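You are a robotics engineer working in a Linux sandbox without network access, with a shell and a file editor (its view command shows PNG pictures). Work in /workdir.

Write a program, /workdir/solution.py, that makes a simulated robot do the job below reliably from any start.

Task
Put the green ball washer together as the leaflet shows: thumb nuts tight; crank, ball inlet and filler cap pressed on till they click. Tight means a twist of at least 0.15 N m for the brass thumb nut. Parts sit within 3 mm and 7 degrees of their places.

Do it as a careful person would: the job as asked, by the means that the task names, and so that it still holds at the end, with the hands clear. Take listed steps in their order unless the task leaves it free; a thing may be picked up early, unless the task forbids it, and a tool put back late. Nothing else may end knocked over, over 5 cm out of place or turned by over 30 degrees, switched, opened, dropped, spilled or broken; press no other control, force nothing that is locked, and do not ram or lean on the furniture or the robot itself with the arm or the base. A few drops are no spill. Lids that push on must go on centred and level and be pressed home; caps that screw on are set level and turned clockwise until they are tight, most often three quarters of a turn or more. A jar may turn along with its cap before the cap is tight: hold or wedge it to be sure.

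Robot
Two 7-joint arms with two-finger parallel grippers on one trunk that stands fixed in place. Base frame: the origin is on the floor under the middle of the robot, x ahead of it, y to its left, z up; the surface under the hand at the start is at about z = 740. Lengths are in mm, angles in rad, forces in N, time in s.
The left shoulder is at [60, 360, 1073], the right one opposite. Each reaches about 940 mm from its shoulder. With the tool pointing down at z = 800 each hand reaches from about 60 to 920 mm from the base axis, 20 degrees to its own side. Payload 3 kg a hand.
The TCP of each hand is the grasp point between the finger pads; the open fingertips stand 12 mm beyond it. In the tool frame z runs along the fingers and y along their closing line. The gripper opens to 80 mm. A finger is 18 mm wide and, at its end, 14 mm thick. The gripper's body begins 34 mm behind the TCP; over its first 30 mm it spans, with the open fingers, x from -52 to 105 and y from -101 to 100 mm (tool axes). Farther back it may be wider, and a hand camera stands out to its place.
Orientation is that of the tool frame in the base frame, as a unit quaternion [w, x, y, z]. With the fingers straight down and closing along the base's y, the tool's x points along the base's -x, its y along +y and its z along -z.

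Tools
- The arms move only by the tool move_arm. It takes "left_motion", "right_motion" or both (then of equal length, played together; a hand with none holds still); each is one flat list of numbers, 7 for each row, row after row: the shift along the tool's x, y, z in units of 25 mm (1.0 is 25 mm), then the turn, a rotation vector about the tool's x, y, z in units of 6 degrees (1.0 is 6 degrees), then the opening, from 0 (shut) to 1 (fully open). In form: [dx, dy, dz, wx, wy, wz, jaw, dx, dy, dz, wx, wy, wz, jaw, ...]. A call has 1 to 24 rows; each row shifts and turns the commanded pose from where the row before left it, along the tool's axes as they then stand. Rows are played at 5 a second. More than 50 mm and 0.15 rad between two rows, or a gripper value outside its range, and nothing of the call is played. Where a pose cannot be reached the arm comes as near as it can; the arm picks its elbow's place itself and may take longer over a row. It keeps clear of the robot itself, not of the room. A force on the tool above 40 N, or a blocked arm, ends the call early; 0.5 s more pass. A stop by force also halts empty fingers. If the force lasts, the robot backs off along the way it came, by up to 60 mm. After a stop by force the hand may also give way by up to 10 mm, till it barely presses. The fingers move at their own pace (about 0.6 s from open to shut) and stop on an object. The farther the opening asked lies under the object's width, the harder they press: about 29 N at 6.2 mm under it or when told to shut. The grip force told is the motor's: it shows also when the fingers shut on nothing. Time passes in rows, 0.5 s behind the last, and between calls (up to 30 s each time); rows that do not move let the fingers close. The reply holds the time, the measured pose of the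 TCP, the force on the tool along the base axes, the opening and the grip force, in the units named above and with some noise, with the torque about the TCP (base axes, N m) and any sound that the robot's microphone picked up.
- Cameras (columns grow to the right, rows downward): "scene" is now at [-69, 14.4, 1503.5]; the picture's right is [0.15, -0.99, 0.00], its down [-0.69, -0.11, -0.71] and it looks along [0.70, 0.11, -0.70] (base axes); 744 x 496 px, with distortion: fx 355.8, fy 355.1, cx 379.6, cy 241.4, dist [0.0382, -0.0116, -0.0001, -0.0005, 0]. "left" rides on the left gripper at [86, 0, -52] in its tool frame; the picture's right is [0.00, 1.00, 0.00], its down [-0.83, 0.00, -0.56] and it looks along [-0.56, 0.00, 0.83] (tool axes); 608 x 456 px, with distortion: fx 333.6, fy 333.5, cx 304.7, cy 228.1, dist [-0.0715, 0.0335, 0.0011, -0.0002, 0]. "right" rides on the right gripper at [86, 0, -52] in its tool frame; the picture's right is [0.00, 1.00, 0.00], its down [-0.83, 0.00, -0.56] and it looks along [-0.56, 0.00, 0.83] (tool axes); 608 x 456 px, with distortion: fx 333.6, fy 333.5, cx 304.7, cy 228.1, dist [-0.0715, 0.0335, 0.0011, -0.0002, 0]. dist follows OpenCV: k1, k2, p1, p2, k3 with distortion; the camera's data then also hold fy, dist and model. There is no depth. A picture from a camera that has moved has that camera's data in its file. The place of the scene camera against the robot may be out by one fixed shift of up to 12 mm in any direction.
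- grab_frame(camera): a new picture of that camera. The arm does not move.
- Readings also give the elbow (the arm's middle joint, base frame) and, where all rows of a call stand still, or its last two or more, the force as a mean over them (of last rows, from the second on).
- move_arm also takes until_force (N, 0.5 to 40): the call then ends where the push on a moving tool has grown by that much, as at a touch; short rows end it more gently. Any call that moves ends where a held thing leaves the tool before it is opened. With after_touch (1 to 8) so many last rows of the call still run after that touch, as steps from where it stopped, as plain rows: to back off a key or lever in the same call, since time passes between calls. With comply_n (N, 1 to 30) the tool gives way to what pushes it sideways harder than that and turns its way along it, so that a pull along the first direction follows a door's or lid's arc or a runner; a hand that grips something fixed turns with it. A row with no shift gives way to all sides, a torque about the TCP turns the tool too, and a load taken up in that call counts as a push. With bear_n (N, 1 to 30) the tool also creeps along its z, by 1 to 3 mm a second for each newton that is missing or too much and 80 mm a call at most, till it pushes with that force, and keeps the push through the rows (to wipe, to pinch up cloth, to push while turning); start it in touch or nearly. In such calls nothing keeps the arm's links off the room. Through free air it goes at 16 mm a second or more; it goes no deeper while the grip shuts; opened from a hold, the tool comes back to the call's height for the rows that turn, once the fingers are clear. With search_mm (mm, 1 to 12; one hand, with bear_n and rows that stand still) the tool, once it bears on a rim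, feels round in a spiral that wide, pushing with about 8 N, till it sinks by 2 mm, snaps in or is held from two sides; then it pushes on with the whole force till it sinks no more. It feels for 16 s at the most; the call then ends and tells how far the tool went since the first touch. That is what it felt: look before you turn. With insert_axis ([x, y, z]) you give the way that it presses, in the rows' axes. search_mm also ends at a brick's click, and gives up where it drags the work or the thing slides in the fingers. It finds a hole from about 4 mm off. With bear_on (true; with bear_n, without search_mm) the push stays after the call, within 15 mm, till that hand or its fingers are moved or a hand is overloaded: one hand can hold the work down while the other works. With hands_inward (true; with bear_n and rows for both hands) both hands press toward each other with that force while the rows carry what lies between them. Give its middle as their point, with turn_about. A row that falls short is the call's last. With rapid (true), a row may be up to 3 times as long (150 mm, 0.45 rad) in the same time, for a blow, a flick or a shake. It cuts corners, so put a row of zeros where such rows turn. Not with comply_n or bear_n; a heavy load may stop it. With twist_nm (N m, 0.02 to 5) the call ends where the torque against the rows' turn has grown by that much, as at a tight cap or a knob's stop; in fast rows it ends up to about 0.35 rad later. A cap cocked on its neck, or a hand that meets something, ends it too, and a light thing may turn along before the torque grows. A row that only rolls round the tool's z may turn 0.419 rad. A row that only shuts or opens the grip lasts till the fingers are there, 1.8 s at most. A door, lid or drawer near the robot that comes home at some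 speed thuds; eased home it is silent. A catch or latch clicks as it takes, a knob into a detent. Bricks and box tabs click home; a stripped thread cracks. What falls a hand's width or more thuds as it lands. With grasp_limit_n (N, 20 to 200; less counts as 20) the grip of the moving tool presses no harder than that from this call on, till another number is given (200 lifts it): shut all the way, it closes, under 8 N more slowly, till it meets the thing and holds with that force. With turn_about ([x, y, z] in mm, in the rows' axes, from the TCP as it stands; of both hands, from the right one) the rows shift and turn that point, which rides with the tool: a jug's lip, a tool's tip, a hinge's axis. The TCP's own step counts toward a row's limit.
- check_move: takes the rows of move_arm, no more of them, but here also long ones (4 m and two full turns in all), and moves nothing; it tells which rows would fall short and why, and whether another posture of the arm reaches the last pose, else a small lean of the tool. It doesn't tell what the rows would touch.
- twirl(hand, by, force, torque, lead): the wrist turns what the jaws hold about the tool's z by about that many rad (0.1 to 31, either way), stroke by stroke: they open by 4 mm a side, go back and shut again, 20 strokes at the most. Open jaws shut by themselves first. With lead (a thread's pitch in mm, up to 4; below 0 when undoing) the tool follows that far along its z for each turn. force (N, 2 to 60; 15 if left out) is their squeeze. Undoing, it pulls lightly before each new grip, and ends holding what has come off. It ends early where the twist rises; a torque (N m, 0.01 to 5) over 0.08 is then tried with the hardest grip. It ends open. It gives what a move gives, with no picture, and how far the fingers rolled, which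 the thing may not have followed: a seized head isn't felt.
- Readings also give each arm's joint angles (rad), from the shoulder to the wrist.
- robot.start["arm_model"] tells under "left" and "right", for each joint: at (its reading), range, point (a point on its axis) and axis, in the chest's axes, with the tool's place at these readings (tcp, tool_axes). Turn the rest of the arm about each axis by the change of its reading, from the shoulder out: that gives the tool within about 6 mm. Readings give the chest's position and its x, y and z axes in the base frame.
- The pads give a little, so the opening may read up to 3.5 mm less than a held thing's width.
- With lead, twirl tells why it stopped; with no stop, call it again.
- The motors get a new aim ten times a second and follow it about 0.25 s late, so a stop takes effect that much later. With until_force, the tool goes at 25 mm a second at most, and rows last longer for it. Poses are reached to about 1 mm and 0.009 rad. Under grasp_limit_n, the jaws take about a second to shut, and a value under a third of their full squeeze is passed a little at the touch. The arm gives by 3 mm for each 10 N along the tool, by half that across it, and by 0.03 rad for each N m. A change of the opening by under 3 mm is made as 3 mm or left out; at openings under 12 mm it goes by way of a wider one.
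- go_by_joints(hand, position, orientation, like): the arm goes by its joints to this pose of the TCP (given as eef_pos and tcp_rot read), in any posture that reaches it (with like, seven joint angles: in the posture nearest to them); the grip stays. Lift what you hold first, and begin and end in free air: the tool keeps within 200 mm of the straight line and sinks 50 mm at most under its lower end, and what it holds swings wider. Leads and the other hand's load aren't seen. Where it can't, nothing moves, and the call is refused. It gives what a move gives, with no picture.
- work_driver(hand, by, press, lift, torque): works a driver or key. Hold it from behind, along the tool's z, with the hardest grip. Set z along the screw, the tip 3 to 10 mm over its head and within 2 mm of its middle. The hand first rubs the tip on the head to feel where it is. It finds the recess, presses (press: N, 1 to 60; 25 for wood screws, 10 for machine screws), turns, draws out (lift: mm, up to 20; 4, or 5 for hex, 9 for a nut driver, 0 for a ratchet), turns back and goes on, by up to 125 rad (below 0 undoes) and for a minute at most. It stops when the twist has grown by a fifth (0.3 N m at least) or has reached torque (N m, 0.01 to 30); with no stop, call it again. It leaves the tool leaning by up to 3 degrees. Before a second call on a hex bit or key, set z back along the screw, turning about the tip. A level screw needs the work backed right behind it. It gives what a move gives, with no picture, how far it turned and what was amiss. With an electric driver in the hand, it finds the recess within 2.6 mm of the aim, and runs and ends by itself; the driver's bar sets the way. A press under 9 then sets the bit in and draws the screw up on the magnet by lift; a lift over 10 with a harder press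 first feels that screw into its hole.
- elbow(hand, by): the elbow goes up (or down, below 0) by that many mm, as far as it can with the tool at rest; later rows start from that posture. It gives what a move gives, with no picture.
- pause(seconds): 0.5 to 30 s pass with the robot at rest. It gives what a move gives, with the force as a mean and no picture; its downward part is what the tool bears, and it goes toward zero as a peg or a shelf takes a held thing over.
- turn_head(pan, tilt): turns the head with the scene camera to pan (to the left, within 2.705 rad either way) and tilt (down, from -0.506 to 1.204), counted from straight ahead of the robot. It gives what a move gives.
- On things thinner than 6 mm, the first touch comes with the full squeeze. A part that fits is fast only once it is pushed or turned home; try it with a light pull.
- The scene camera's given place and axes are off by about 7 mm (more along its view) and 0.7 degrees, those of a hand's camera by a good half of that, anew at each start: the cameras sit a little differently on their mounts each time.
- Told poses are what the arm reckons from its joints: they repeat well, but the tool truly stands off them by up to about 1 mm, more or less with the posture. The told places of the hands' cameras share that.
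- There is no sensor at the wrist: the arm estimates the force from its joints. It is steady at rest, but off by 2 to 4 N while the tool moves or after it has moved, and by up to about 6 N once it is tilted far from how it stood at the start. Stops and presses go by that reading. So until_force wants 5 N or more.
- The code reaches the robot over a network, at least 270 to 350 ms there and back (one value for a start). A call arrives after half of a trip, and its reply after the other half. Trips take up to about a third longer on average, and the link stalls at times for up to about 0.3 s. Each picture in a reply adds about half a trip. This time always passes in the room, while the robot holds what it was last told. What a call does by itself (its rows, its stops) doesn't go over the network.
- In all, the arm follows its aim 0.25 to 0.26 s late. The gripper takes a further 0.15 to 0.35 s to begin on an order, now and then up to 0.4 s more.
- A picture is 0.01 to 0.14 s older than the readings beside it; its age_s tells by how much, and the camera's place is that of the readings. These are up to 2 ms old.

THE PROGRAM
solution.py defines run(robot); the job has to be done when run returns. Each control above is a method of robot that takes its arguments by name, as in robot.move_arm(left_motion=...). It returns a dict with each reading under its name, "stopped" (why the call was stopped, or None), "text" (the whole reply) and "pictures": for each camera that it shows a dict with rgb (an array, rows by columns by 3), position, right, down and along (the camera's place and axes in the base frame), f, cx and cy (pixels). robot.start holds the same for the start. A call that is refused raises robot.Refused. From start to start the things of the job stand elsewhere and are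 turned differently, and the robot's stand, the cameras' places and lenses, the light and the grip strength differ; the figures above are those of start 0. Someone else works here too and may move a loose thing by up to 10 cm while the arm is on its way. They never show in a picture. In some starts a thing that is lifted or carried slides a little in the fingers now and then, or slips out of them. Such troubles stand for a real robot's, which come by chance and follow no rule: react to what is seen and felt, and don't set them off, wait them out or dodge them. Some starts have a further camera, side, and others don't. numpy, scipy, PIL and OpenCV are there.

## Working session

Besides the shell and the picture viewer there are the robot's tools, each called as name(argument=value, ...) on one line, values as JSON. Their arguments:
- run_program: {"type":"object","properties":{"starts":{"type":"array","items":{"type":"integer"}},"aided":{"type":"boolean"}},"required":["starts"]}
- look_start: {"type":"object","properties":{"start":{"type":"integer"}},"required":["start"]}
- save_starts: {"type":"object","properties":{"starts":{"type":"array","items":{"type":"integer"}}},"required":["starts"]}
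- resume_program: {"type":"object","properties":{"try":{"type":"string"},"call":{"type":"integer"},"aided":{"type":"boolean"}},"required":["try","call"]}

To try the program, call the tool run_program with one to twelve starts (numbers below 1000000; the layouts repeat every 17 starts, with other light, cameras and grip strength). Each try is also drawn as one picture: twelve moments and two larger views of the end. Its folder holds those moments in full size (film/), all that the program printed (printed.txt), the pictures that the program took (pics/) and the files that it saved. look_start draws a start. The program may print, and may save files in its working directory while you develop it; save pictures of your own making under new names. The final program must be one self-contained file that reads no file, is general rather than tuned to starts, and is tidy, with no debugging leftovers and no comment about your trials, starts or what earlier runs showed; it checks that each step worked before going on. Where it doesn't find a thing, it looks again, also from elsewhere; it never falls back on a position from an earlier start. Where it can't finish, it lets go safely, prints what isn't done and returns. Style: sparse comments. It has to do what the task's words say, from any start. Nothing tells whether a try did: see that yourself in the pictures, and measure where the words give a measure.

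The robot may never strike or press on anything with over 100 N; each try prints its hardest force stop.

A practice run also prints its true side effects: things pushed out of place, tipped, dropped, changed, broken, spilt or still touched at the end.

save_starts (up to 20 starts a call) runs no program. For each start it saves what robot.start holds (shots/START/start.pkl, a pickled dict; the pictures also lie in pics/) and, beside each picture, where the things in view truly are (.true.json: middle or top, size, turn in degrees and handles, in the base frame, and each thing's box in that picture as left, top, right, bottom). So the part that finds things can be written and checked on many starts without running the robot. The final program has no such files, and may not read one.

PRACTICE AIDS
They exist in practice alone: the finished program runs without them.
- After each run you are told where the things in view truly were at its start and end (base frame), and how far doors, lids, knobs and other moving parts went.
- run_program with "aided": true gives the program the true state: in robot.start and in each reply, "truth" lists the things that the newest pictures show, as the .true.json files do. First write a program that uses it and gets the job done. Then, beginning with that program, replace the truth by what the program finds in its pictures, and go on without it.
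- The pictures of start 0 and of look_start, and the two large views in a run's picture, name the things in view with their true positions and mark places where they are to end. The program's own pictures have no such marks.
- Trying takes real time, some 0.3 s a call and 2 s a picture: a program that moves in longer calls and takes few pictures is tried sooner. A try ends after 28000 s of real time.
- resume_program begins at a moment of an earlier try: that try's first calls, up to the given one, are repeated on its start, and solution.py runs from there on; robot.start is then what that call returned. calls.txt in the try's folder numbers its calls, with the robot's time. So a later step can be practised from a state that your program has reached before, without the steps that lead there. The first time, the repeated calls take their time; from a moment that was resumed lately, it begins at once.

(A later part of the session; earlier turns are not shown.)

```bash
cd /workdir; cat src/e_find.py src/f_arm.py
```

```text
# ---------------------------------------------------------------- finding things

SUITS = np.eye(SLATE + 1, dtype=np.float32)    # how well a colour of a model goes with each colour class
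SUITS[PALE, BLACK], SUITS[SLATE, [BLUE, PALE, BLACK]] = 0.6, (1, 0.7, 0.7)


def slide_template(view, pieces, masks, box):
    """Slides the picture of (solid, pose) pieces over a box of pixels.

    masks[c] tells how well each pixel suits colour c, masks[TABLE] how well it suits the surround.
    Returns the best score and the shift in pixels that gives it.
    """
    local = [(solid, view.local(T)) for solid, T in pieces]
    uv = np.concatenate([view.project(apply(T, solid.corners)) for solid, T in local])
    scale = view.focal[0] / max(apply(local[-1][1], local[-1][0].middle)[2], 30)
    zoom = min(1.0, 70 / np.ptp(uv, axis=0).max())
    rim = max(2.0, 3 * scale * zoom)
    origin = np.floor(uv.min(0) - (rim + 2) / zoom)
    width, height = np.ceil((uv.max(0) - origin) * zoom + rim + 3).astype(int)
    drawn = np.zeros((height, width), np.uint8)
    for solid, T in local:
        view.paint(drawn, solid, T, origin=origin, zoom=zoom)
    body = (drawn > 0).astype(np.uint8)
    ring = cv2.dilate(body, disc(rim)) - body
    low, high = np.floor(np.multiply(box, zoom)).astype(int)
    warp = np.c_[np.eye(2) / zoom, origin + low / zoom]
    total = 0
    areas = np.bincount(drawn.ravel())
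    shares = np.sqrt(areas) / np.sqrt(areas[1:]).sum()
    for colour in np.flatnonzero(areas):
        shape = ring / max(ring.sum(), 1) if colour == TABLE else (drawn == colour) * shares[colour] / areas[colour]
        crop = cv2.warpAffine(masks[colour], warp, tuple(high - low + (width, height)),
                              flags=cv2.INTER_LINEAR | cv2.WARP_INVERSE_MAP, borderValue=0.4 * (colour != TABLE))
        total = total + cv2.matchTemplate(crop, shape.astype(np.float32), cv2.TM_CCORR)
    _, best, _, at = cv2.minMaxLoc(total)
    return best, (at + low) / zoom


def slide_pose(view, pieces, T, masks, box):
    """The score and the pose of the best match near T, for pieces given relative to T."""
    score, pixels = slide_template(view, [(solid, T @ P) for solid, P in pieces], masks, box)
    middle = apply(T @ pieces[-1][1], pieces[-1][0].middle)
    return score, shift(*view.on_level(view.pixels(middle) + pixels, middle[2])[0] - middle) @ T


def blobs(mask, least):
    count, _, stats, centres = cv2.connectedComponentsWithStats(mask.astype(np.uint8))
    return [(centres[i], stats[i]) for i in np.argsort(-stats[:, 4]) if i and stats[i, 4] >= least]


class Sight:
    """What a view holds beyond the things that are already accounted for."""

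    def __init__(self, view, known):
        self.view = view
        self.drawn = np.zeros(view.size[::-1], np.uint8)
        self.covered = np.zeros_like(self.drawn)
        for owner, solid, T in view.blockers:
            if not isinstance(owner, Thing):
                view.paint(self.covered, solid, T, 1)
        for thing in known:
            self.account(thing)

    def account(self, thing):
        self.view.paint(self.drawn, thing.kind.solid, self.view.local(thing.pose))

    def spare(self, colour):
        """Pixels of a colour that no known thing explains."""
        own = self.drawn > 0 if colour in (PALE, BLACK) else SUITS[self.drawn, colour] > 0
        taken = cv2.dilate(own.astype(np.uint8) | self.covered, disc(2))
        return (self.view.colours == colour) & (taken == 0)

    def masks(self, kind):
        classes = self.view.colours
        unsure = 0.45 * ((self.covered > 0) | (self.drawn > 0) & (classes != TABLE))
        masks = {}
        for colour in {*kind.solid.colours, WOOD, RED}:
            suits = sum(SUITS[colour, seen] * self.spare(seen) for seen in np.flatnonzero(SUITS[colour]))
            masks[colour] = np.maximum(suits, unsure).astype(np.float32)
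        spill = self.spare(kind.key)
        if kind.key == PALE:
            spill = cv2.morphologyEx(spill.astype(np.uint8), cv2.MORPH_OPEN, disc(2))
        masks[TABLE] = -spill.astype(np.float32)
        return masks


def settle(view, owner, solid, T, spins=True, reach=4.0):
    """Fits a thing that lies on the table; returns its pose and the share of its edges found."""
    middle = shift(*apply(T, solid.middle))
    before, after = view.local(middle), inv(middle) @ T
    step = max(0.6, 1.2 * before[2, 3] / view.focal[0], reach / 7)
    swing = np.degrees(1.5 * step / solid.radius)
    moves = twists(spread(reach, step), spread(reach, step), 0, 0, 0, spread(max(7, 3 * swing) * spins, swing))
    middle = middle @ moves[edge_scores(view, owner, solid, before @ moves @ after).argmax()]

    def pose(x):
        return middle @ shift(x[0], x[1]) @ rz(x[2]) @ after

    slack = (4, 4, 8 if spins else 0.01)
    x, (share,) = fit_edges([(view, owner, solid, lambda x: view.local(pose(x)))], slack, (3, 2, 2))
    return pose(x), share


def in_sight(view, owner, solid, T):
    """The share of a solid's near side that the view shows."""
    local = view.local(T)
    return view.shows(apply(local, solid.seen_skin(inv(local)[:3, 3], 120)[:, :3]), owner).mean()


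def likeness(view, owner, solid, T):
    """The share of a solid's visible skin that has its colour in the picture."""
    skin = solid.seen_skin(inv(T)[:3, 3])
    points = apply(T, skin[:, :3])
    keep = view.shows(points, owner)
    u, v = np.round(view.project(points[keep])).astype(int).T
    seen, own = view.colours[v, u], skin[keep, 6].astype(int)
    return ((SUITS[own, seen] > 0) | (own == PALE) & (seen != TABLE) & (seen != GREEN)).sum() / (keep.sum() + 2)


def spot(sight, kind, allowed):
    """The best match for a kind of part among what a sight leaves unexplained, with its two scores."""
    view, solid = sight.view, kind.solid
    scale = view.focal[0] / (view.pose[2, 3] - view.level)
    seeds = cv2.morphologyEx(sight.spare(kind.key).astype(np.uint8), cv2.MORPH_OPEN, disc(max(1, 1.4 * scale)))
    masks, found = None, []
    for centre, (left, top, width, height, area) in blobs(seeds, 25):
        for stand, span, rest in kind.stands:
            middle = apply(stand, solid.middle)
            at = view.on_level(centre, view.level + middle[2])[0]
            extent = 2 * solid.radius * view.focal[0] / np.linalg.norm(at - view.pose[:3, 3])
            if not allowed(at, 40) or not 0.02 < area / extent ** 2 < 4:
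                continue
            masks = masks or sight.masks(kind)
            pieces = ([(rest.solid, np.eye(4))] if rest else []) + [(solid, stand)]
            reach = np.array([width, height]) / 2 + extent * (0.4 if kind in (CRANK, SIGN) else 0.15)
            tries = [slide_pose(view, pieces, shift(*at[:2], view.level) @ rz(yaw) @ shift(*-middle[:2]), masks, (-reach, reach))
                     for yaw in np.arange(0, span + 0.1, 15)[:24 if span > 180 else 12]]
            for score, T in sorted(tries, key=lambda t: -t[0])[:4]:
                if score < 0.3 or score < max(t[0] for t in tries) - 0.12:
                    break
                T = slide_pose(view, pieces, T, masks, ((-6, -6), (6, 6)))[1]
                T, share = settle(view, None, solid, T @ stand, span > 0)
                base = T @ inv(stand)
                score = slide_pose(view, pieces, base, masks, ((0, 0), (0, 0)))[0]
                if allowed(apply(T, solid.middle), 0):
                    found.append((Thing(kind, T, 'loose', rest and Thing(rest, base, 'fixed')), score, share))
    return max(found, key=lambda f: f[1] + f[2], default=(None, 0, 0))


def face_flag(view, thing):
    """Turns the sign's pose round if the red flag shows on its blank side, or fails to show on its face."""
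    eye = inv(view.local(thing.pose))[:3, 3]
    facing = thing.pose if eye[0] < 0 else thing.pose @ rz(180)
    points = apply(view.local(facing), np.array([(-2.1, y, z) for y in (0, -3, -6) for z in (52, 54, 56)]))
    if abs(unit(eye - 54 * Z)[0]) > 0.3 and view.shows(points, thing).all():
        u, v = np.round(view.project(points)).astype(int).T
        thing.pose = facing if np.mean(view.colours[v, u] == RED) > 0.3 else facing @ rz(180)


def find_tub(view):
    """The tub in a view from afar, told from the lid by its yellow label."""
    masks = {c: (view.colours == c).astype(np.float32) for c in (GREEN, YELLOW)}
    masks[PALE], masks[TABLE] = np.full_like(masks[GREEN], 0.5), -masks[GREEN]
    pieces, found = [(TUB.solid, np.eye(4))], []
    for centre, _ in blobs(view.colours == YELLOW, 40)[:6]:
        label = view.on_level(centre, view.level + 60)[0]
        if within_reach(label):
            reach = 25 * view.focal / np.linalg.norm(label - view.pose[:3, 3])
            found += [slide_pose(view, pieces, shift(*label[:2], view.level) @ rz(yaw) @ shift(90), masks, (-reach, reach))
                      for yaw in spread(48, 4)]
    score, T = max(found, key=lambda f: f[0], default=(0, None))
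    return T if score > 0.55 else None


def find_leaflet(view, tub):
    """The leaflet behind the tub, by its outline and by the bare table on either side of it."""
    bare = blur((view.colours == TABLE).astype(np.float32), 1.5)
    beside = apply(ry(28), np.array([(0, y, z) for y in (-235, 235) for z in (10, 30, 50)]))
    within = apply(ry(28), np.array([(0, y, z) for y in np.linspace(-205, 205, 12) for z in (15, 60)]))
    found = []
    for yaw in spread(20, 2):
        poses = tub.pose @ shift(220) @ twists(spread(70, 4), spread(300, 5), 0, 0, 0, yaw)
        sides = [view.sample(bare, view.pixels(points @ poses[0, :3, :3].T + poses[:, None, :3, 3])).mean(1) for points in (beside, within)]
        score = edge_scores(view, None, LEAFLET.solid, view.local(poses)) + 0.2 * sides[0] - 0.4 * sides[1]
        found.append((score.max(), poses[score.argmax()]))
    return max(found, key=lambda f: f[0])[1]


def within_reach(point, margin=0):
    return 400 - margin < point[0] < 980 + margin and -620 - margin < point[1] < 720 + margin


# ---------------------------------------------------------------- arms

WRIST_BACK, WRIST_ASIDE, WRIST_BALL = 207.0, 88.0, 62.0


class Trouble(Exception):
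    """A step did not work out."""


class Chain:
    """The joints of one arm."""

    def __init__(self, model, chest):
        self.rest, self.limits = np.array(model['at']), np.array(model['range'])
        self.limits[3, 0] = 0.48
        self.points = apply(chest, np.array(model['point']))
        self.axes = unit(np.array(model['axis']) @ chest[:3, :3].T)
        self.tool = chest @ pose_of(model['tcp'], np.transpose(model['tool_axes']))

    def frames(self, q):
        turns = Rotation.from_rotvec(((q - self.rest)[..., None] * self.axes).reshape(-1, 3)).as_matrix().reshape(-1, 7, 3, 3)
        R, t, points, axes = np.tile(np.eye(3), (len(q), 1, 1)), np.zeros((len(q), 3)), [], []
        for i in range(7):
            points.append(R @ self.points[i] + t)
            axes.append(R @ self.axes[i])
            R = R @ turns[:, i]
            t = points[-1] - R @ self.points[i]
        return R @ self.tool[:3, :3], R @ self.tool[:3, 3] + t, np.stack(points, 1), np.stack(axes, 1)

    def pose(self, q):
        R, t, _, _ = self.frames(q[None])
        return pose_of(t[0], R[0])

    def clearance(self, T, cloud):
        """The gap between a cloud and the balls that enclose the wrist and the near end of the forearm."""
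        along, neck = T[:3, 2], apply(T, -WRIST_BACK * Z)
        home = self.points[1] - neck
        inward = unit(home - along * (home @ along))
        knuckle, across = neck + WRIST_ASIDE * inward, np.cross(along, inward)
        forearm = unit(self.points[1] + 130 * Z - knuckle)
        centres = [neck + 20 * along, neck - 45 * along, neck + 44 * inward + 12 * along]
        centres += [knuckle + ahead * forearm + aside * across for ahead in (0, 80, 170) for aside in (-65, 0, 65)]
        high = cloud[cloud[:, 2] > np.min(centres, 0)[2] - WRIST_BALL - 30]
        return cdist(high, centres).min(initial=np.inf) - WRIST_BALL

    def solve(self, goals):
        """Joint angles, elbow up, for each tool pose, and a cost that is infinite where it is out of reach."""
        goals = np.reshape(goals, (-1, 4, 4))
        q = np.tile([0, 0.4, 0, 1.5, 0, 1.2, 0.0], (len(goals), 1))
        away = goals[:, :3, 3] - self.points[0]
        q[:, 0] = np.arctan2(away[:, 1], away[:, 0]) * self.axes[0, 2]
        R, _, _, axes = self.frames(q)
        q[:, 6] = np.arctan2((np.cross(R[..., 0], goals[:, :3, 0]) * axes[:, 6]).sum(1), (R[..., 0] * goals[:, :3, 0]).sum(1))
        free = [0, 1, 3, 4, 5, 6]
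        for _ in range(22):
            R, p, points, axes = self.frames(q)
            miss = np.c_[(goals[:, :3, 3] - p) / 300, Rotation.from_matrix(goals[:, :3, :3] @ R.transpose(0, 2, 1)).as_rotvec()]
            J = np.concatenate([np.cross(axes, p[:, None] - points) / 300, axes], 2)[:, free]
            step = np.linalg.solve(J @ J.transpose(0, 2, 1) + 1e-3 * np.eye(6), J @ miss[..., None])[..., 0]
            q[:, free] += step / np.maximum(1, np.abs(step).max(1, keepdims=True) / 0.4)
            q[:, :6] = np.clip(q[:, :6], *self.limits[:6].T)
        q[:, 6] = (q[:, 6] - self.limits[6].mean() + np.pi) % (2 * np.pi) + self.limits[6].mean() - np.pi
        room = np.minimum(q - self.limits[:, 0], self.limits[:, 1] - q).min(1)
        cost = 40 * np.maximum(0, 0.5 - room) + 2 * np.abs(q[:, 4]) + 0.8 * np.abs(q[:, 6])
        return q, np.where((np.linalg.norm(miss, axis=1) < 0.003) & (room > 0.12), cost, np.inf)


class Hand:
    """The room that a gripper with its camera, and what it holds, takes up."""

    def __init__(self, opening, load=None):
        plain, half = np.eye(4), opening / 2
        boxes = [(plain, (-20.5, -102, -104), (20.5, 102, -34)), (plain, (-32, -36, -104), (32, 36, -48)),
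                 (plain, (-53, -16, -82), (-20, 16, -44)), (plain, (28, -13, -106), (95, 13, -70)),
                 (shift(86, 0, -52) @ ry(-34), (-14, -16, -38), (14, 16, -9)),
                 (plain, (-46, -94, -160), (46, 94, -104))]
        for side in (plain, rz(180)):
            boxes += [(side, (-9.5, half, -6), (9.5, half + 14, 12)), (side, (-10.5, half, -16), (10.5, half + 21, -6)),
                      (side, (-10.5, half, -34), (10.5, half + 27, -16))]
        if load:
            boxes.append((load[1], load[0].corners.min(0), load[0].corners.max(0)))
        frames = [T @ shift(*np.add(low, high) / 2) for T, low, high in boxes]
        self.halves = np.float32([np.subtract(high, low) / 2 for _, low, high in boxes])
        self.axes = np.concatenate([T[:3, :3] for T in frames], 1).astype(np.float32)
        self.offsets = np.concatenate([T[:3, 3] @ T[:3, :3] for T in frames]).astype(np.float32)
        signs = np.array(list(np.ndindex(2, 2, 2))) * 2 - 1
        self.corners = np.concatenate([apply(T, signs * h) for T, h in zip(frames, self.halves)])

    def clearance(self, T, cloud, level, most=25.0):
        """The gap between the hand at T and the points of a cloud or the table."""
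        points = apply(inv(T).astype(np.float32), cloud)
        points = points[((points > self.corners.min(0) - most) & (points < self.corners.max(0) + most)).all(1)]
        beyond = np.abs(points @ self.axes - self.offsets).reshape(len(points), len(self.halves), 3) - self.halves
        gap = np.sqrt(np.square(np.maximum(beyond, 0)).sum(2).min(initial=most ** 2))
        return min(gap, 2 * (apply(T, self.corners)[:, 2].min() - level))


def line(start, goal, speed, turn_rate=38.0):
    """Poses along a straight move, one for each fifth of a second."""
    count = max(1, int(np.ceil(5 * max(distance(start, goal) / speed, angle(start, goal) / turn_rate))))
    steps = np.r_[0.35, 0.7, np.ones(count - 2), 0.7, 0.35] if speed > 40 and count > 1 else np.ones(count)
    return [between(start, goal, part) for part in np.cumsum(steps) / steps.sum()]


class Arm:
    """One arm: what it reads, where its camera sits and what it holds."""

    def __init__(self, robot, name):
        self.robot, self.name = robot, name
        start = robot.start
        self.side = 1 if name == 'left' else -1
        self.chain = Chain(start['arm_model'][name], pose_of(start['chest position'], np.transpose(start['chest axes'])))
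        self.read(start)
        self.aim, self.jaw = self.pose, 80.0
        self.mount, self.camera_error = inv(self.pose) @ View(start['pictures'][name]).told, np.eye(4)
        self.bias = np.zeros(3)
        self.held = self.grip = self.width = None
        self.parked = self.clicked = False

    def read(self, reply):
        w, *xyz = reply[self.name + '_tcp_rot']
        self.pose = pose_of(reply[self.name + '_eef_pos'], Rotation.from_quat([*xyz, w]).as_matrix())
        self.force = np.array(reply[self.name + '_wrist_force'])
        self.moment = np.array(reply[self.name + '_moment'])
        self.opening = reply[self.name + '_opening']
        self.joints = np.array(reply[self.name + '_joint angles'])
        if re.search('heard:.*(snap|click)', reply['text']):
            self.clicked = True
        return reply

    def lost_grip(self):
        return self.opening < 0.7 * self.width - 1

    @property
    def hand(self):
        return Hand(max(self.jaw, self.opening), self.held and (self.held.kind.solid, self.grip))

    def play(self, poses, touching=False, **how):
        """Runs through poses, one a row, from the pose last aimed at. Returns why it stopped early, or None."""
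        for first in range(0, len(poses), 24):
            path = [self.aim, *poses[first:first + 24]]
            steps = [inv(a) @ b for a, b in zip(path, path[1:])]
            rows = [float(v) for step in steps for v in (*step[:3, 3] / 25, *rotvec(step) / rad(6), self.jaw / 80)]
            stopped = self.read(self.robot.move_arm(**{self.name + '_motion': rows}, **how))['stopped']
            if stopped:
                fine = [between(a, b, part) for a, b in zip(path, path[1:]) for part in np.linspace(0, 1, 12)]
                near = min(fine, key=lambda T: distance(T, self.pose) + angle(T, self.pose))
                self.aim = near if 'until_force' in how and distance(near, self.pose) < 3 else self.pose
            elif not touching and (distance(path[-1], self.pose) > 6 or angle(path[-1], self.pose) > 5):
                self.aim, stopped = self.pose, 'fell short'
            else:
                self.aim = between(path[-1], self.pose, 0 if touching else 0.4)
            if self.held and ('left the tool' in str(stopped) or self.lost_grip()):
                self.opening = 0.0
                raise Trouble(f'the {self.held.kind.name} slipped out of the fingers')
            if stopped:
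                return stopped
        return None

    def move(self, goal, speed=120.0, **how):
        return self.play(line(self.aim, goal, speed), **how)

    def feel(self, goal, force=12.0, speed=25.0):
        """Moves slowly till a touch; returns how far from the goal it ended."""
        self.move(goal, speed, touching=True, until_force=force)
        return distance(self.pose, goal)

    def search(self, way, width):
        """Feels round on a rim for the hole."""
        self.play([self.aim] * 3, True, bear_n=8, search_mm=width, insert_axis=[float(v) for v in way @ self.aim[:3, :3]])
        self.aim = self.pose

    def rise(self, height):
        clear = shift(z=min(height, 20)) @ self.aim
        self.play(line(self.aim, clear, 30) + line(clear, shift(z=height) @ self.aim, 80))

    def set_jaw(self, opening):
        if opening != self.jaw:
            self.jaw = float(np.clip(opening, 0, 80))
            self.play([self.aim], touching=True)

    def line_up(self, goal, way):
        """Comes to a goal from one side till the reading is in line with it, since the arm sticks in tiny moves."""
        aim = goal
        for _ in range(4):
            back = shift(*5 * way) @ aim
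            self.play(line(self.aim, back, 25) + line(back, aim, 25), touching=True)
            miss = np.cross(way, np.cross((goal - self.pose)[:3, 3], way))
            if np.linalg.norm(miss) < 0.35:
                break
            aim = shift(*0.7 * miss) @ aim
```

```bash
cd /workdir; cat src/g_bench.py src/h_plan.py
```

```text
# ---------------------------------------------------------------- the bench

CLEAR = 85.0    # above this height no loose part stands in the way


class Bench:
    """What is known of the table, and the looking and moving that go by it."""

    def __init__(self, robot):
        self.robot = robot
        self.arms = [Arm(robot, 'left'), Arm(robot, 'right')]
        self.level = 740.0
        self.things, self.mistakes, self.ground = [], [], []
        self.tub = self.leaflet = None

    def standing(self):
        things = [t for t in self.things if t.state != 'held']
        return things + [t.rest for t in things if t.rest]

    def loose(self, kind):
        return [t for t in self.things if t.kind is kind and t.state == 'loose']

    def cloud(self, *but):
        clouds = [apply(t.pose, t.kind.solid.cloud) for t in self.standing() if t not in but]
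        return np.concatenate(clouds + [np.zeros((0, 3))]).astype(np.float32)

    # ------------------------------------------------------------ moving

    def route(self, arm, goal):
        """Waypoints up, across and down that keep the hand clear of everything known."""
        hand, cloud, start = arm.hand, self.cloud(), arm.aim
        q = arm.chain.solve([start, goal])[0]
        halfway = between(start, goal, 0.5)
        if abs(q[0, 6] - q[1, 6]) > 2:
            halfway = arm.chain.pose(q.mean(0))
        for height in self.level + np.arange(CLEAR, 400, 15):
            a, b = (shift(z=max(0, height - T[2, 3])) @ T for T in (start, goal))
            middle = placed(halfway, (a[:3, 3] + b[:3, 3]) / 2)
            poses = [a] + line(a, middle, 39, 20)[1::2] + line(middle, b, 39, 20)[1::2] + [b]
            if all(min(hand.clearance(T, cloud, self.level + CLEAR - 24), arm.chain.clearance(T, cloud) + 8) > 18 for T in poses):
                return a, middle, b
        raise Trouble('no free way for the arm')

    def travel(self, arm, goal, alone=True):
        for other in self.arms:
            if alone and other is not arm:
                self.park(other)
        arm.parked = False
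        a, middle, b = self.route(arm, goal)
        poses = line(arm.aim, a, 90) if distance(arm.aim, a) > 1 else []
        across = [(a, b)] if angle(middle, between(a, b, 0.5)) < 1 else [(a, middle), (middle, b)]
        if arm.play(poses + [T for leg in across for T in line(*leg, 170)]) or distance(arm.pose, b) > 8:
            raise Trouble('the arm did not get there')
        if distance(b, goal) > 1 and arm.feel(goal) > 4:
            arm.move(shift(z=30) @ arm.aim, 40)
            raise Trouble('something is in the way')

    def park(self, arm):
        if not arm.parked:
            goal = shift(430, 470 * arm.side, self.level + 280) @ DOWN
            a, middle, b = self.route(arm, goal)
            arm.play([T for leg in ((arm.aim, a), (a, middle), (middle, b)) for T in line(*leg, 150)])
            arm.parked = True

    def stand_off(self, arm, target, reach, yaw=0.0, lean=10.0):
        """Takes the camera to look at a point from about that distance and heading."""
        hand, cloud = arm.hand, self.cloud()
        ways = sorted(((turned, leaned, farther) for turned in spread(90, 15) for leaned in spread(30, 10) for farther in (0, 50)),
                      key=lambda w: abs(w[0]) + abs(w[1]) + w[2])
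        poses = []
        for turned, leaned, farther in ways:
            camera = rz(yaw + turned) @ ry(lean + leaned) @ DOWN @ arm.mount
            poses.append(placed(camera, target - (reach + farther) * camera[:3, 2]) @ inv(arm.mount))
        for pose, cost in zip(poses, arm.chain.solve(poses)[1]):
            if cost < 8 and min(hand.clearance(pose, cloud, self.level + CLEAR - 24), arm.chain.clearance(pose, cloud)) > 20:
                self.travel(arm, pose)
                return True
        return False

    # ------------------------------------------------------------ looking

    def look(self, arm):
        view = View(self.robot.grab_frame(camera=arm.name)['pictures'][arm.name], self.level)
        view.pose = shift(*arm.bias) @ view.told @ arm.camera_error
        self.list_blockers(arm, view)
        return view

    def list_blockers(self, arm, view):
        tool = inv(arm.mount)
        view.blockers = [(arm, FINGER, tool @ rz(side) @ shift(y=arm.opening / 2)) for side in (0, 180)]
        view.blockers += [(t, t.kind.solid, view.local(t.pose)) for t in self.standing()]
        if arm.held:
            view.blockers.append((arm.held, arm.held.kind.solid, tool @ arm.grip))

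    def find_fixtures(self):
        """The tub and the leaflet, roughly, from the head."""
        for arm in self.arms:
            self.park(arm)
        for pan in (None, 0.0, 0.4, -0.4):
            if pan is not None:
                self.robot.turn_head(pan=pan, tilt=0.75)
            view = View(self.robot.grab_frame(camera='scene')['pictures']['scene'], self.level)
            pose = find_tub(view)
            if pose is not None:
                self.tub = Thing(TUB, pose, 'fixed')
                self.leaflet = Thing(LEAFLET, find_leaflet(view, self.tub), 'fixed')
                self.things += [self.tub, self.leaflet]
                return
        raise Trouble('the tub was not found')

    def sight_tub(self, view):
        """The tub's pose in the camera's axes from one picture, and the share of its edges found."""
        masks = {c: (view.colours == c).astype(np.float32) for c in (GREEN, YELLOW)}
        masks[PALE], masks[TABLE] = np.full_like(masks[GREEN], 0.5), -masks[GREEN]
        tries = [slide_pose(view, [(TUB.solid, np.eye(4))], self.tub.pose @ rz(yaw), masks, ((-60, -60), (60, 60)))
                 for yaw in spread(9, 1.5)]
        T = view.local(max(tries, key=lambda t: t[0])[1])
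        fits = [fit_pose(view, self.tub, T @ shift(z=rise), (8, 8, 8, 1, 1, 3), (10, 7, 5, 3, 2, 2)) for rise in (0, -6, 6)]
        return max(fits, key=lambda f: f[1])

    def calibrate(self, arm):
        """Learns where the hand's camera truly sits, and where the tub stands, from several views of the tub."""
        views, tubs, tools = [], [], []
        for reach, yaw, lean in ((320, 0, 15), (230, 70, 0), (240, -95, 5), (250, -170, 25), (230, 0, -10), (280, -45, 0), (280, 30, 20)):
            if len(views) < 5 and self.stand_off(arm, self.tub.middle, reach, yaw * arm.side, lean):
                view = self.look(arm)
                T, share = self.sight_tub(view)
                if share > 0.45:
                    views.append(view)
                    tubs.append(T)
                    tools.append(arm.pose)
        if len(views) < 3:
            raise Trouble('the tub was not seen well')
        # The camera's told place is off the tool's by a fixed shift in the room, besides its mount.
        apart = np.concatenate([(tool - view.told)[:3, 3] for tool, view in zip(tools, views)] + [np.zeros(3)])
        terms = [np.c_[np.eye(3), tool[:3, :3]] for tool in tools] + [np.eye(3, 6) * (0.2, 0.2, 1, 0, 0, 0)]
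        arm.bias = np.linalg.lstsq(np.concatenate(terms), apart, rcond=None)[0][:3]
        for view in views:
            view.told = shift(*arm.bias) @ view.told
        told = np.mean([inv(tool) @ view.told for tool, view in zip(tools, views)], 0)
        told = pose_of(told[:3, 3], told[:3, :3])
        rough, corners = self.tub.pose, np.array(list(np.ndindex(2, 2, 2))) * (180, 110, 100) - (90, 55, 0)

        def tub(x):
            return rough @ shift(*x[6:9]) @ rz(x[9])

        def misses(x):
            apart = [apply(view.told @ twist(x) @ T, corners) - apply(tub(x), corners) for view, T in zip(views, tubs)]
            return np.r_[np.ravel(apart), x / slack]

        slack = np.array([4, 4, 4, 0.5, 0.5, 0.5, 30, 30, 2, 10])
        x = least_squares(misses, np.zeros(10), loss='soft_l1').x
        for view in views:
            view.blockers = view.blockers[:2]
        sightings = [(view, None, TUB.solid, lambda x, v=view: inv(v.told @ twist(x)) @ tub(x)) for view in views]
        x, _ = fit_edges(sightings, slack, (3, 2), x)
        sightings += [(view, arm, FINGER_MARKS, lambda x: inv(told @ twist(x))) for view in views]
        x, _ = fit_edges(sightings, slack, (4, 3, 2), x)
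        arm.camera_error, arm.mount = twist(x), told @ twist(x)
        self.leaflet.pose = shift(*(tub(x) - rough)[:3, 3]) @ self.leaflet.pose
        self.tub.pose, self.level = tub(x), tub(x)[2, 3]

    def may_lie(self, point, margin):
        """Whether a part could lie at a point: in reach, beside the tub and before the leaflet."""
        x, y, _ = apply(inv(self.leaflet.pose), point)
        beside = (np.abs(apply(inv(self.tub.pose), point)[:2]) > np.subtract((95, 70), margin)).any()
        return within_reach(point, margin) and beside and not (x > margin and abs(y) < 218)

    def observe(self, arm):
        """Checks the loose things that the hand's camera shows, and looks for the missing ones."""
        view = self.look(arm)
        eye, confirmed, unsure = view.pose[:3, 3], [], []
        for thing in [t for t in self.things if t.state == 'loose']:
            solid, reach = thing.kind.solid, np.linalg.norm(thing.middle - eye)
            if reach < 330 and in_sight(view, thing, solid, thing.pose) > 0.7:
                pose, share = settle(view, thing, solid, thing.pose, thing.kind.spins(thing.pose))
                there = share > 0.4 and share + likeness(view, thing, solid, view.local(pose)) > 1.05
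                if there and reach < 1.2 * thing.range:
                    thing.pose = pose
                if there and reach > 0.75 * thing.range:
                    thing.range = min(reach, thing.range)
                    confirmed.append(thing)
                else:
                    self.things.remove(thing)
                    unsure.append((thing, there))
        self.list_blockers(arm, view)
        sight = Sight(view, self.standing())
        for kind in PARTS:
            confirmed += self.pick_out(sight, kind)
            for thing, there in unsure:
                if thing.kind is kind and not any(np.linalg.norm(t.middle - thing.middle) < 15 for t in confirmed):
                    if there and kind in self.missing():
                        self.things.append(thing)
                        confirmed.append(thing)
                        sight.account(thing)
                    else:
                        self.mistakes.append((kind, thing.middle))
        for thing in confirmed:
            if thing.kind is SIGN:
                face_flag(view, thing)
        return confirmed

    def pick_out(self, sight, kind):
        """Adds the missing parts of a kind that a sight shows well."""
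        view, found = sight.view, []
        while kind in self.missing():
            thing, colour, share = spot(sight, kind, self.may_lie)
            if colour + share < 1.15:
                break
            thing.range = np.linalg.norm(thing.middle - view.pose[:3, 3])
            doubtful = any(k is kind and np.linalg.norm(p - thing.middle) < 8 for k, p in self.mistakes)
            if colour > 0.5 and thing.range < (220 if doubtful else 420) and in_sight(view, None, kind.solid, thing.pose) > 0.7:
                self.things.append(thing)
                self.ground += [thing.middle[:2] + 12 * np.array(way) for way in ((1, 0), (-1, 0), (0, 1), (0, -1))]
                found.append(thing)
            for t in filter(None, (thing.rest, thing)):
                sight.account(t)
                view.blockers.append((t, t.kind.solid, view.local(t.pose)))
        return found

    def missing(self):
        return [kind for kind in PARTS if sum(t.kind is kind for t in self.things) < kind.count]

    def lookouts(self, arm):
        """Where to look for parts on an arm's side: point, distance and heading, the likeliest first."""
        x, y, z = self.tub.pose[:3, 3]
        for ahead, aside, reach, yaw in ((-70, 250, 290, 0), (70, 240, 290, 0), (70, 130, 240, -45), (-110, 130, 240, -30),
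                                         (0, 400, 280, 0), (110, 330, 240, 30), (-120, 330, 240, 30), (-150, 0, 240, 0)):
            yield np.array([x + ahead, y + aside * arm.side, z]), reach, yaw * arm.side

    def survey(self, arm, first, last):
        for lookout in list(self.lookouts(arm))[first:last]:
            if self.missing() and self.stand_off(arm, *lookout):
                self.observe(arm)

    def seek(self, kind, near):
        """Looks for a part that is not where it was: first close by, then everywhere."""
        arms = sorted(self.arms, key=lambda arm: arm.side * (self.tub.pose[1, 3] - near[1]))
        close = [(arms[0], (np.r_[near[:2], self.level], reach, yaw * arms[0].side))
                 for reach, yaw in ((270, 0), (230, -70), (230, 70))]
        for arm, lookout in close + [(arm, lookout) for arm in arms for lookout in self.lookouts(arm)]:
            if kind not in self.missing():
                break
            if self.stand_off(arm, *lookout):
                self.observe(arm)
# ---------------------------------------------------------------- planning

REGRIP = 14.0    # what setting a part down on the way costs, in the units of Chain.solve

Way = namedtuple('Way', 'cost pose')
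Plan = namedtuple('Plan', 'cost thing arm grip start stop direct')


@lru_cache(None)
def bare_hand(opening):
    return Hand(opening)


def room_for(bench, tool, opening, cloud, drop=0.0):
    """How much higher than a pose the hand must stop to have room, and the gap that is left."""
    hand = bare_hand(min(80, round(opening)))
    for rise in np.arange(0, drop + 1, 2.0):
        gap = hand.clearance(shift(z=rise) @ tool, cloud, bench.level - 2, 12)
        if gap > 2.2 and (gap > 3.5 or rise > drop - 2):
            return rise, min(gap, *(hand.clearance(shift(z=rise + up) @ tool, cloud, bench.level, 12) for up in (15, 40)))
    return 0.0, 0.0


def ways_to(bench, kind, pose, cloud, drop=0.0, slack=12, wanted=None):
    """For each arm and grip, the cheapest way to have the hand on a part at a pose."""
    cloud = cloud[np.linalg.norm(cloud[:, :2] - pose[:2, 3], axis=1) < 350]
    ways, rooms = {}, {}
    for arm in bench.arms:
        options = [(grip, i) for grip in kind.grips for i in range(len(kind.alike)) if wanted is None or (arm, grip) in wanted]
        tools = [pose @ kind.alike[i] @ grip.pose for grip, i in options]
        usable = [k for k, T in enumerate(tools) if T[2, 2] < -0.6 and abs(T[2, 1]) < 0.2]
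        if not usable:
            continue
        costs = arm.chain.solve([shift(z=up) @ tools[k] for up in (0, 90) for k in usable])[1].reshape(2, -1).max(0)
        for cost, k in sorted(zip(costs, usable)):
            grip, i = options[k]
            if cost < ways.get((arm, grip), Way(np.inf, None)).cost:
                if options[k] not in rooms:
                    rooms[options[k]] = room_for(bench, tools[k], grip.width + slack, cloud, drop)
                rise, gap = rooms[options[k]]
                way = Way(cost + grip.cost / 2 + 0.4 * rise + 0.5 * max(0, 8 - gap), pose @ kind.alike[i])
                if gap > 2 and way.cost < ways.get((arm, grip), Way(np.inf, None)).cost:
                    if min(arm.chain.clearance(shift(z=up) @ tools[k], cloud) for up in (rise, 90)) > 12:
                        ways[arm, grip] = way
    return ways


def free_spots(bench, thing, toward, count=5):
    """Bare places among the parts, where there is surely table."""
    ground = np.array(bench.ground)
    grid = np.stack(np.meshgrid(*(np.arange(a, b, 20) for a, b in zip(ground.min(0), ground.max(0)))), -1).reshape(-1, 2)
    grid = grid[Delaunay(ground).find_simplex(grid) >= 0]
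    cloud = bench.cloud(thing)
    low, high = (cKDTree(points[:, :2]).query(grid)[0] for points in (cloud, cloud[cloud[:, 2] > bench.level + 45]))
    merit = np.minimum(low, 70) + np.minimum(high, 110) - 0.25 * np.linalg.norm(grid - toward[:2], axis=1) - 0.2 * grid[:, 0]
    spots = []
    for k in np.argsort(-merit):
        if low[k] > thing.kind.solid.radius + 18 and bench.may_lie(np.r_[grid[k], bench.level], -30):
            if len(spots) < count and all(np.linalg.norm(grid[k] - other) > 70 for other in spots):
                spots.append(grid[k])
    return spots


def stopovers(bench, thing, toward):
    """Poses in which a part could be set down on the way."""
    kind = thing.kind
    for x, y in free_spots(bench, thing, toward):
        for stand, span, rest in kind.stands:
            if rest is None:
                for yaw in np.arange(0, span + 0.1, 45)[:8 if span > 180 else 4]:
                    yield shift(x, y, bench.level) @ rz(yaw) @ shift(*-apply(stand, kind.solid.middle)[:2]) @ stand


def join(first, second):
    """The cheapest arm and grip that two sets of ways have in common."""
    return min(((way.cost + second[key].cost, key) for key, way in first.items() if key in second),
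               key=lambda pair: pair[0], default=(np.inf, None))


def plan_for(bench, things, seat):
    """The next carry on the best way from the table to a seat, or None."""
    goal = bench.tub.pose @ seat.pose
    there = ways_to(bench, seat.kind, goal, bench.cloud(), seat.drop, 6)
    heres = {thing: ways_to(bench, seat.kind, thing.pose, bench.cloud(thing)) for thing in things}
    best = None

    def consider(thing, stop, rest):
        nonlocal best
        cost, key = join(heres[thing], stop)
        if cost + rest < (best.cost if best else np.inf):
            best = Plan(cost + rest, thing, *key, heres[thing][key].pose, stop[key].pose, stop is there)

    for thing in things:
        consider(thing, there, 0)
    if best is None or best.cost > 2 * REGRIP:
        thing = min(things, key=lambda t: min((way.cost for way in heres[t].values()), default=np.inf))
        cloud, wanted = bench.cloud(thing), {*there, *heres[thing]}
        for stop in [ways_to(bench, seat.kind, pose, cloud, wanted=wanted) for pose in stopovers(bench, thing, goal[:3, 3])]:
            consider(thing, stop, REGRIP + join(stop, there)[0])
    return best


def swing_of(bench, arm, tool):
    """How far, either way from now, the hand can go round a nut, given the tool's pose for each angle."""
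    turns = spread(240, 10)
    poses = [tool(turned) for turned in turns]
    q, cost = arm.chain.solve(poses)
    cloud, ends = bench.cloud(), []
    for step in (1, -1):
        k = len(turns) // 2
        while (0 <= k + step < len(turns) and np.isfinite(cost[k + step]) and np.abs(q[k + step] - q[k]).max() < 0.4
               and bare_hand(30).clearance(poses[k + step], cloud, bench.level) > 1.5 and arm.chain.clearance(poses[k + step], cloud) > 12):
            k += step
        ends.append(turns[k])
    extra = max(0, ends[0] - ends[1] - 240) / 2
    return max(0, ends[0] - extra), min(0, ends[1] + extra)
```

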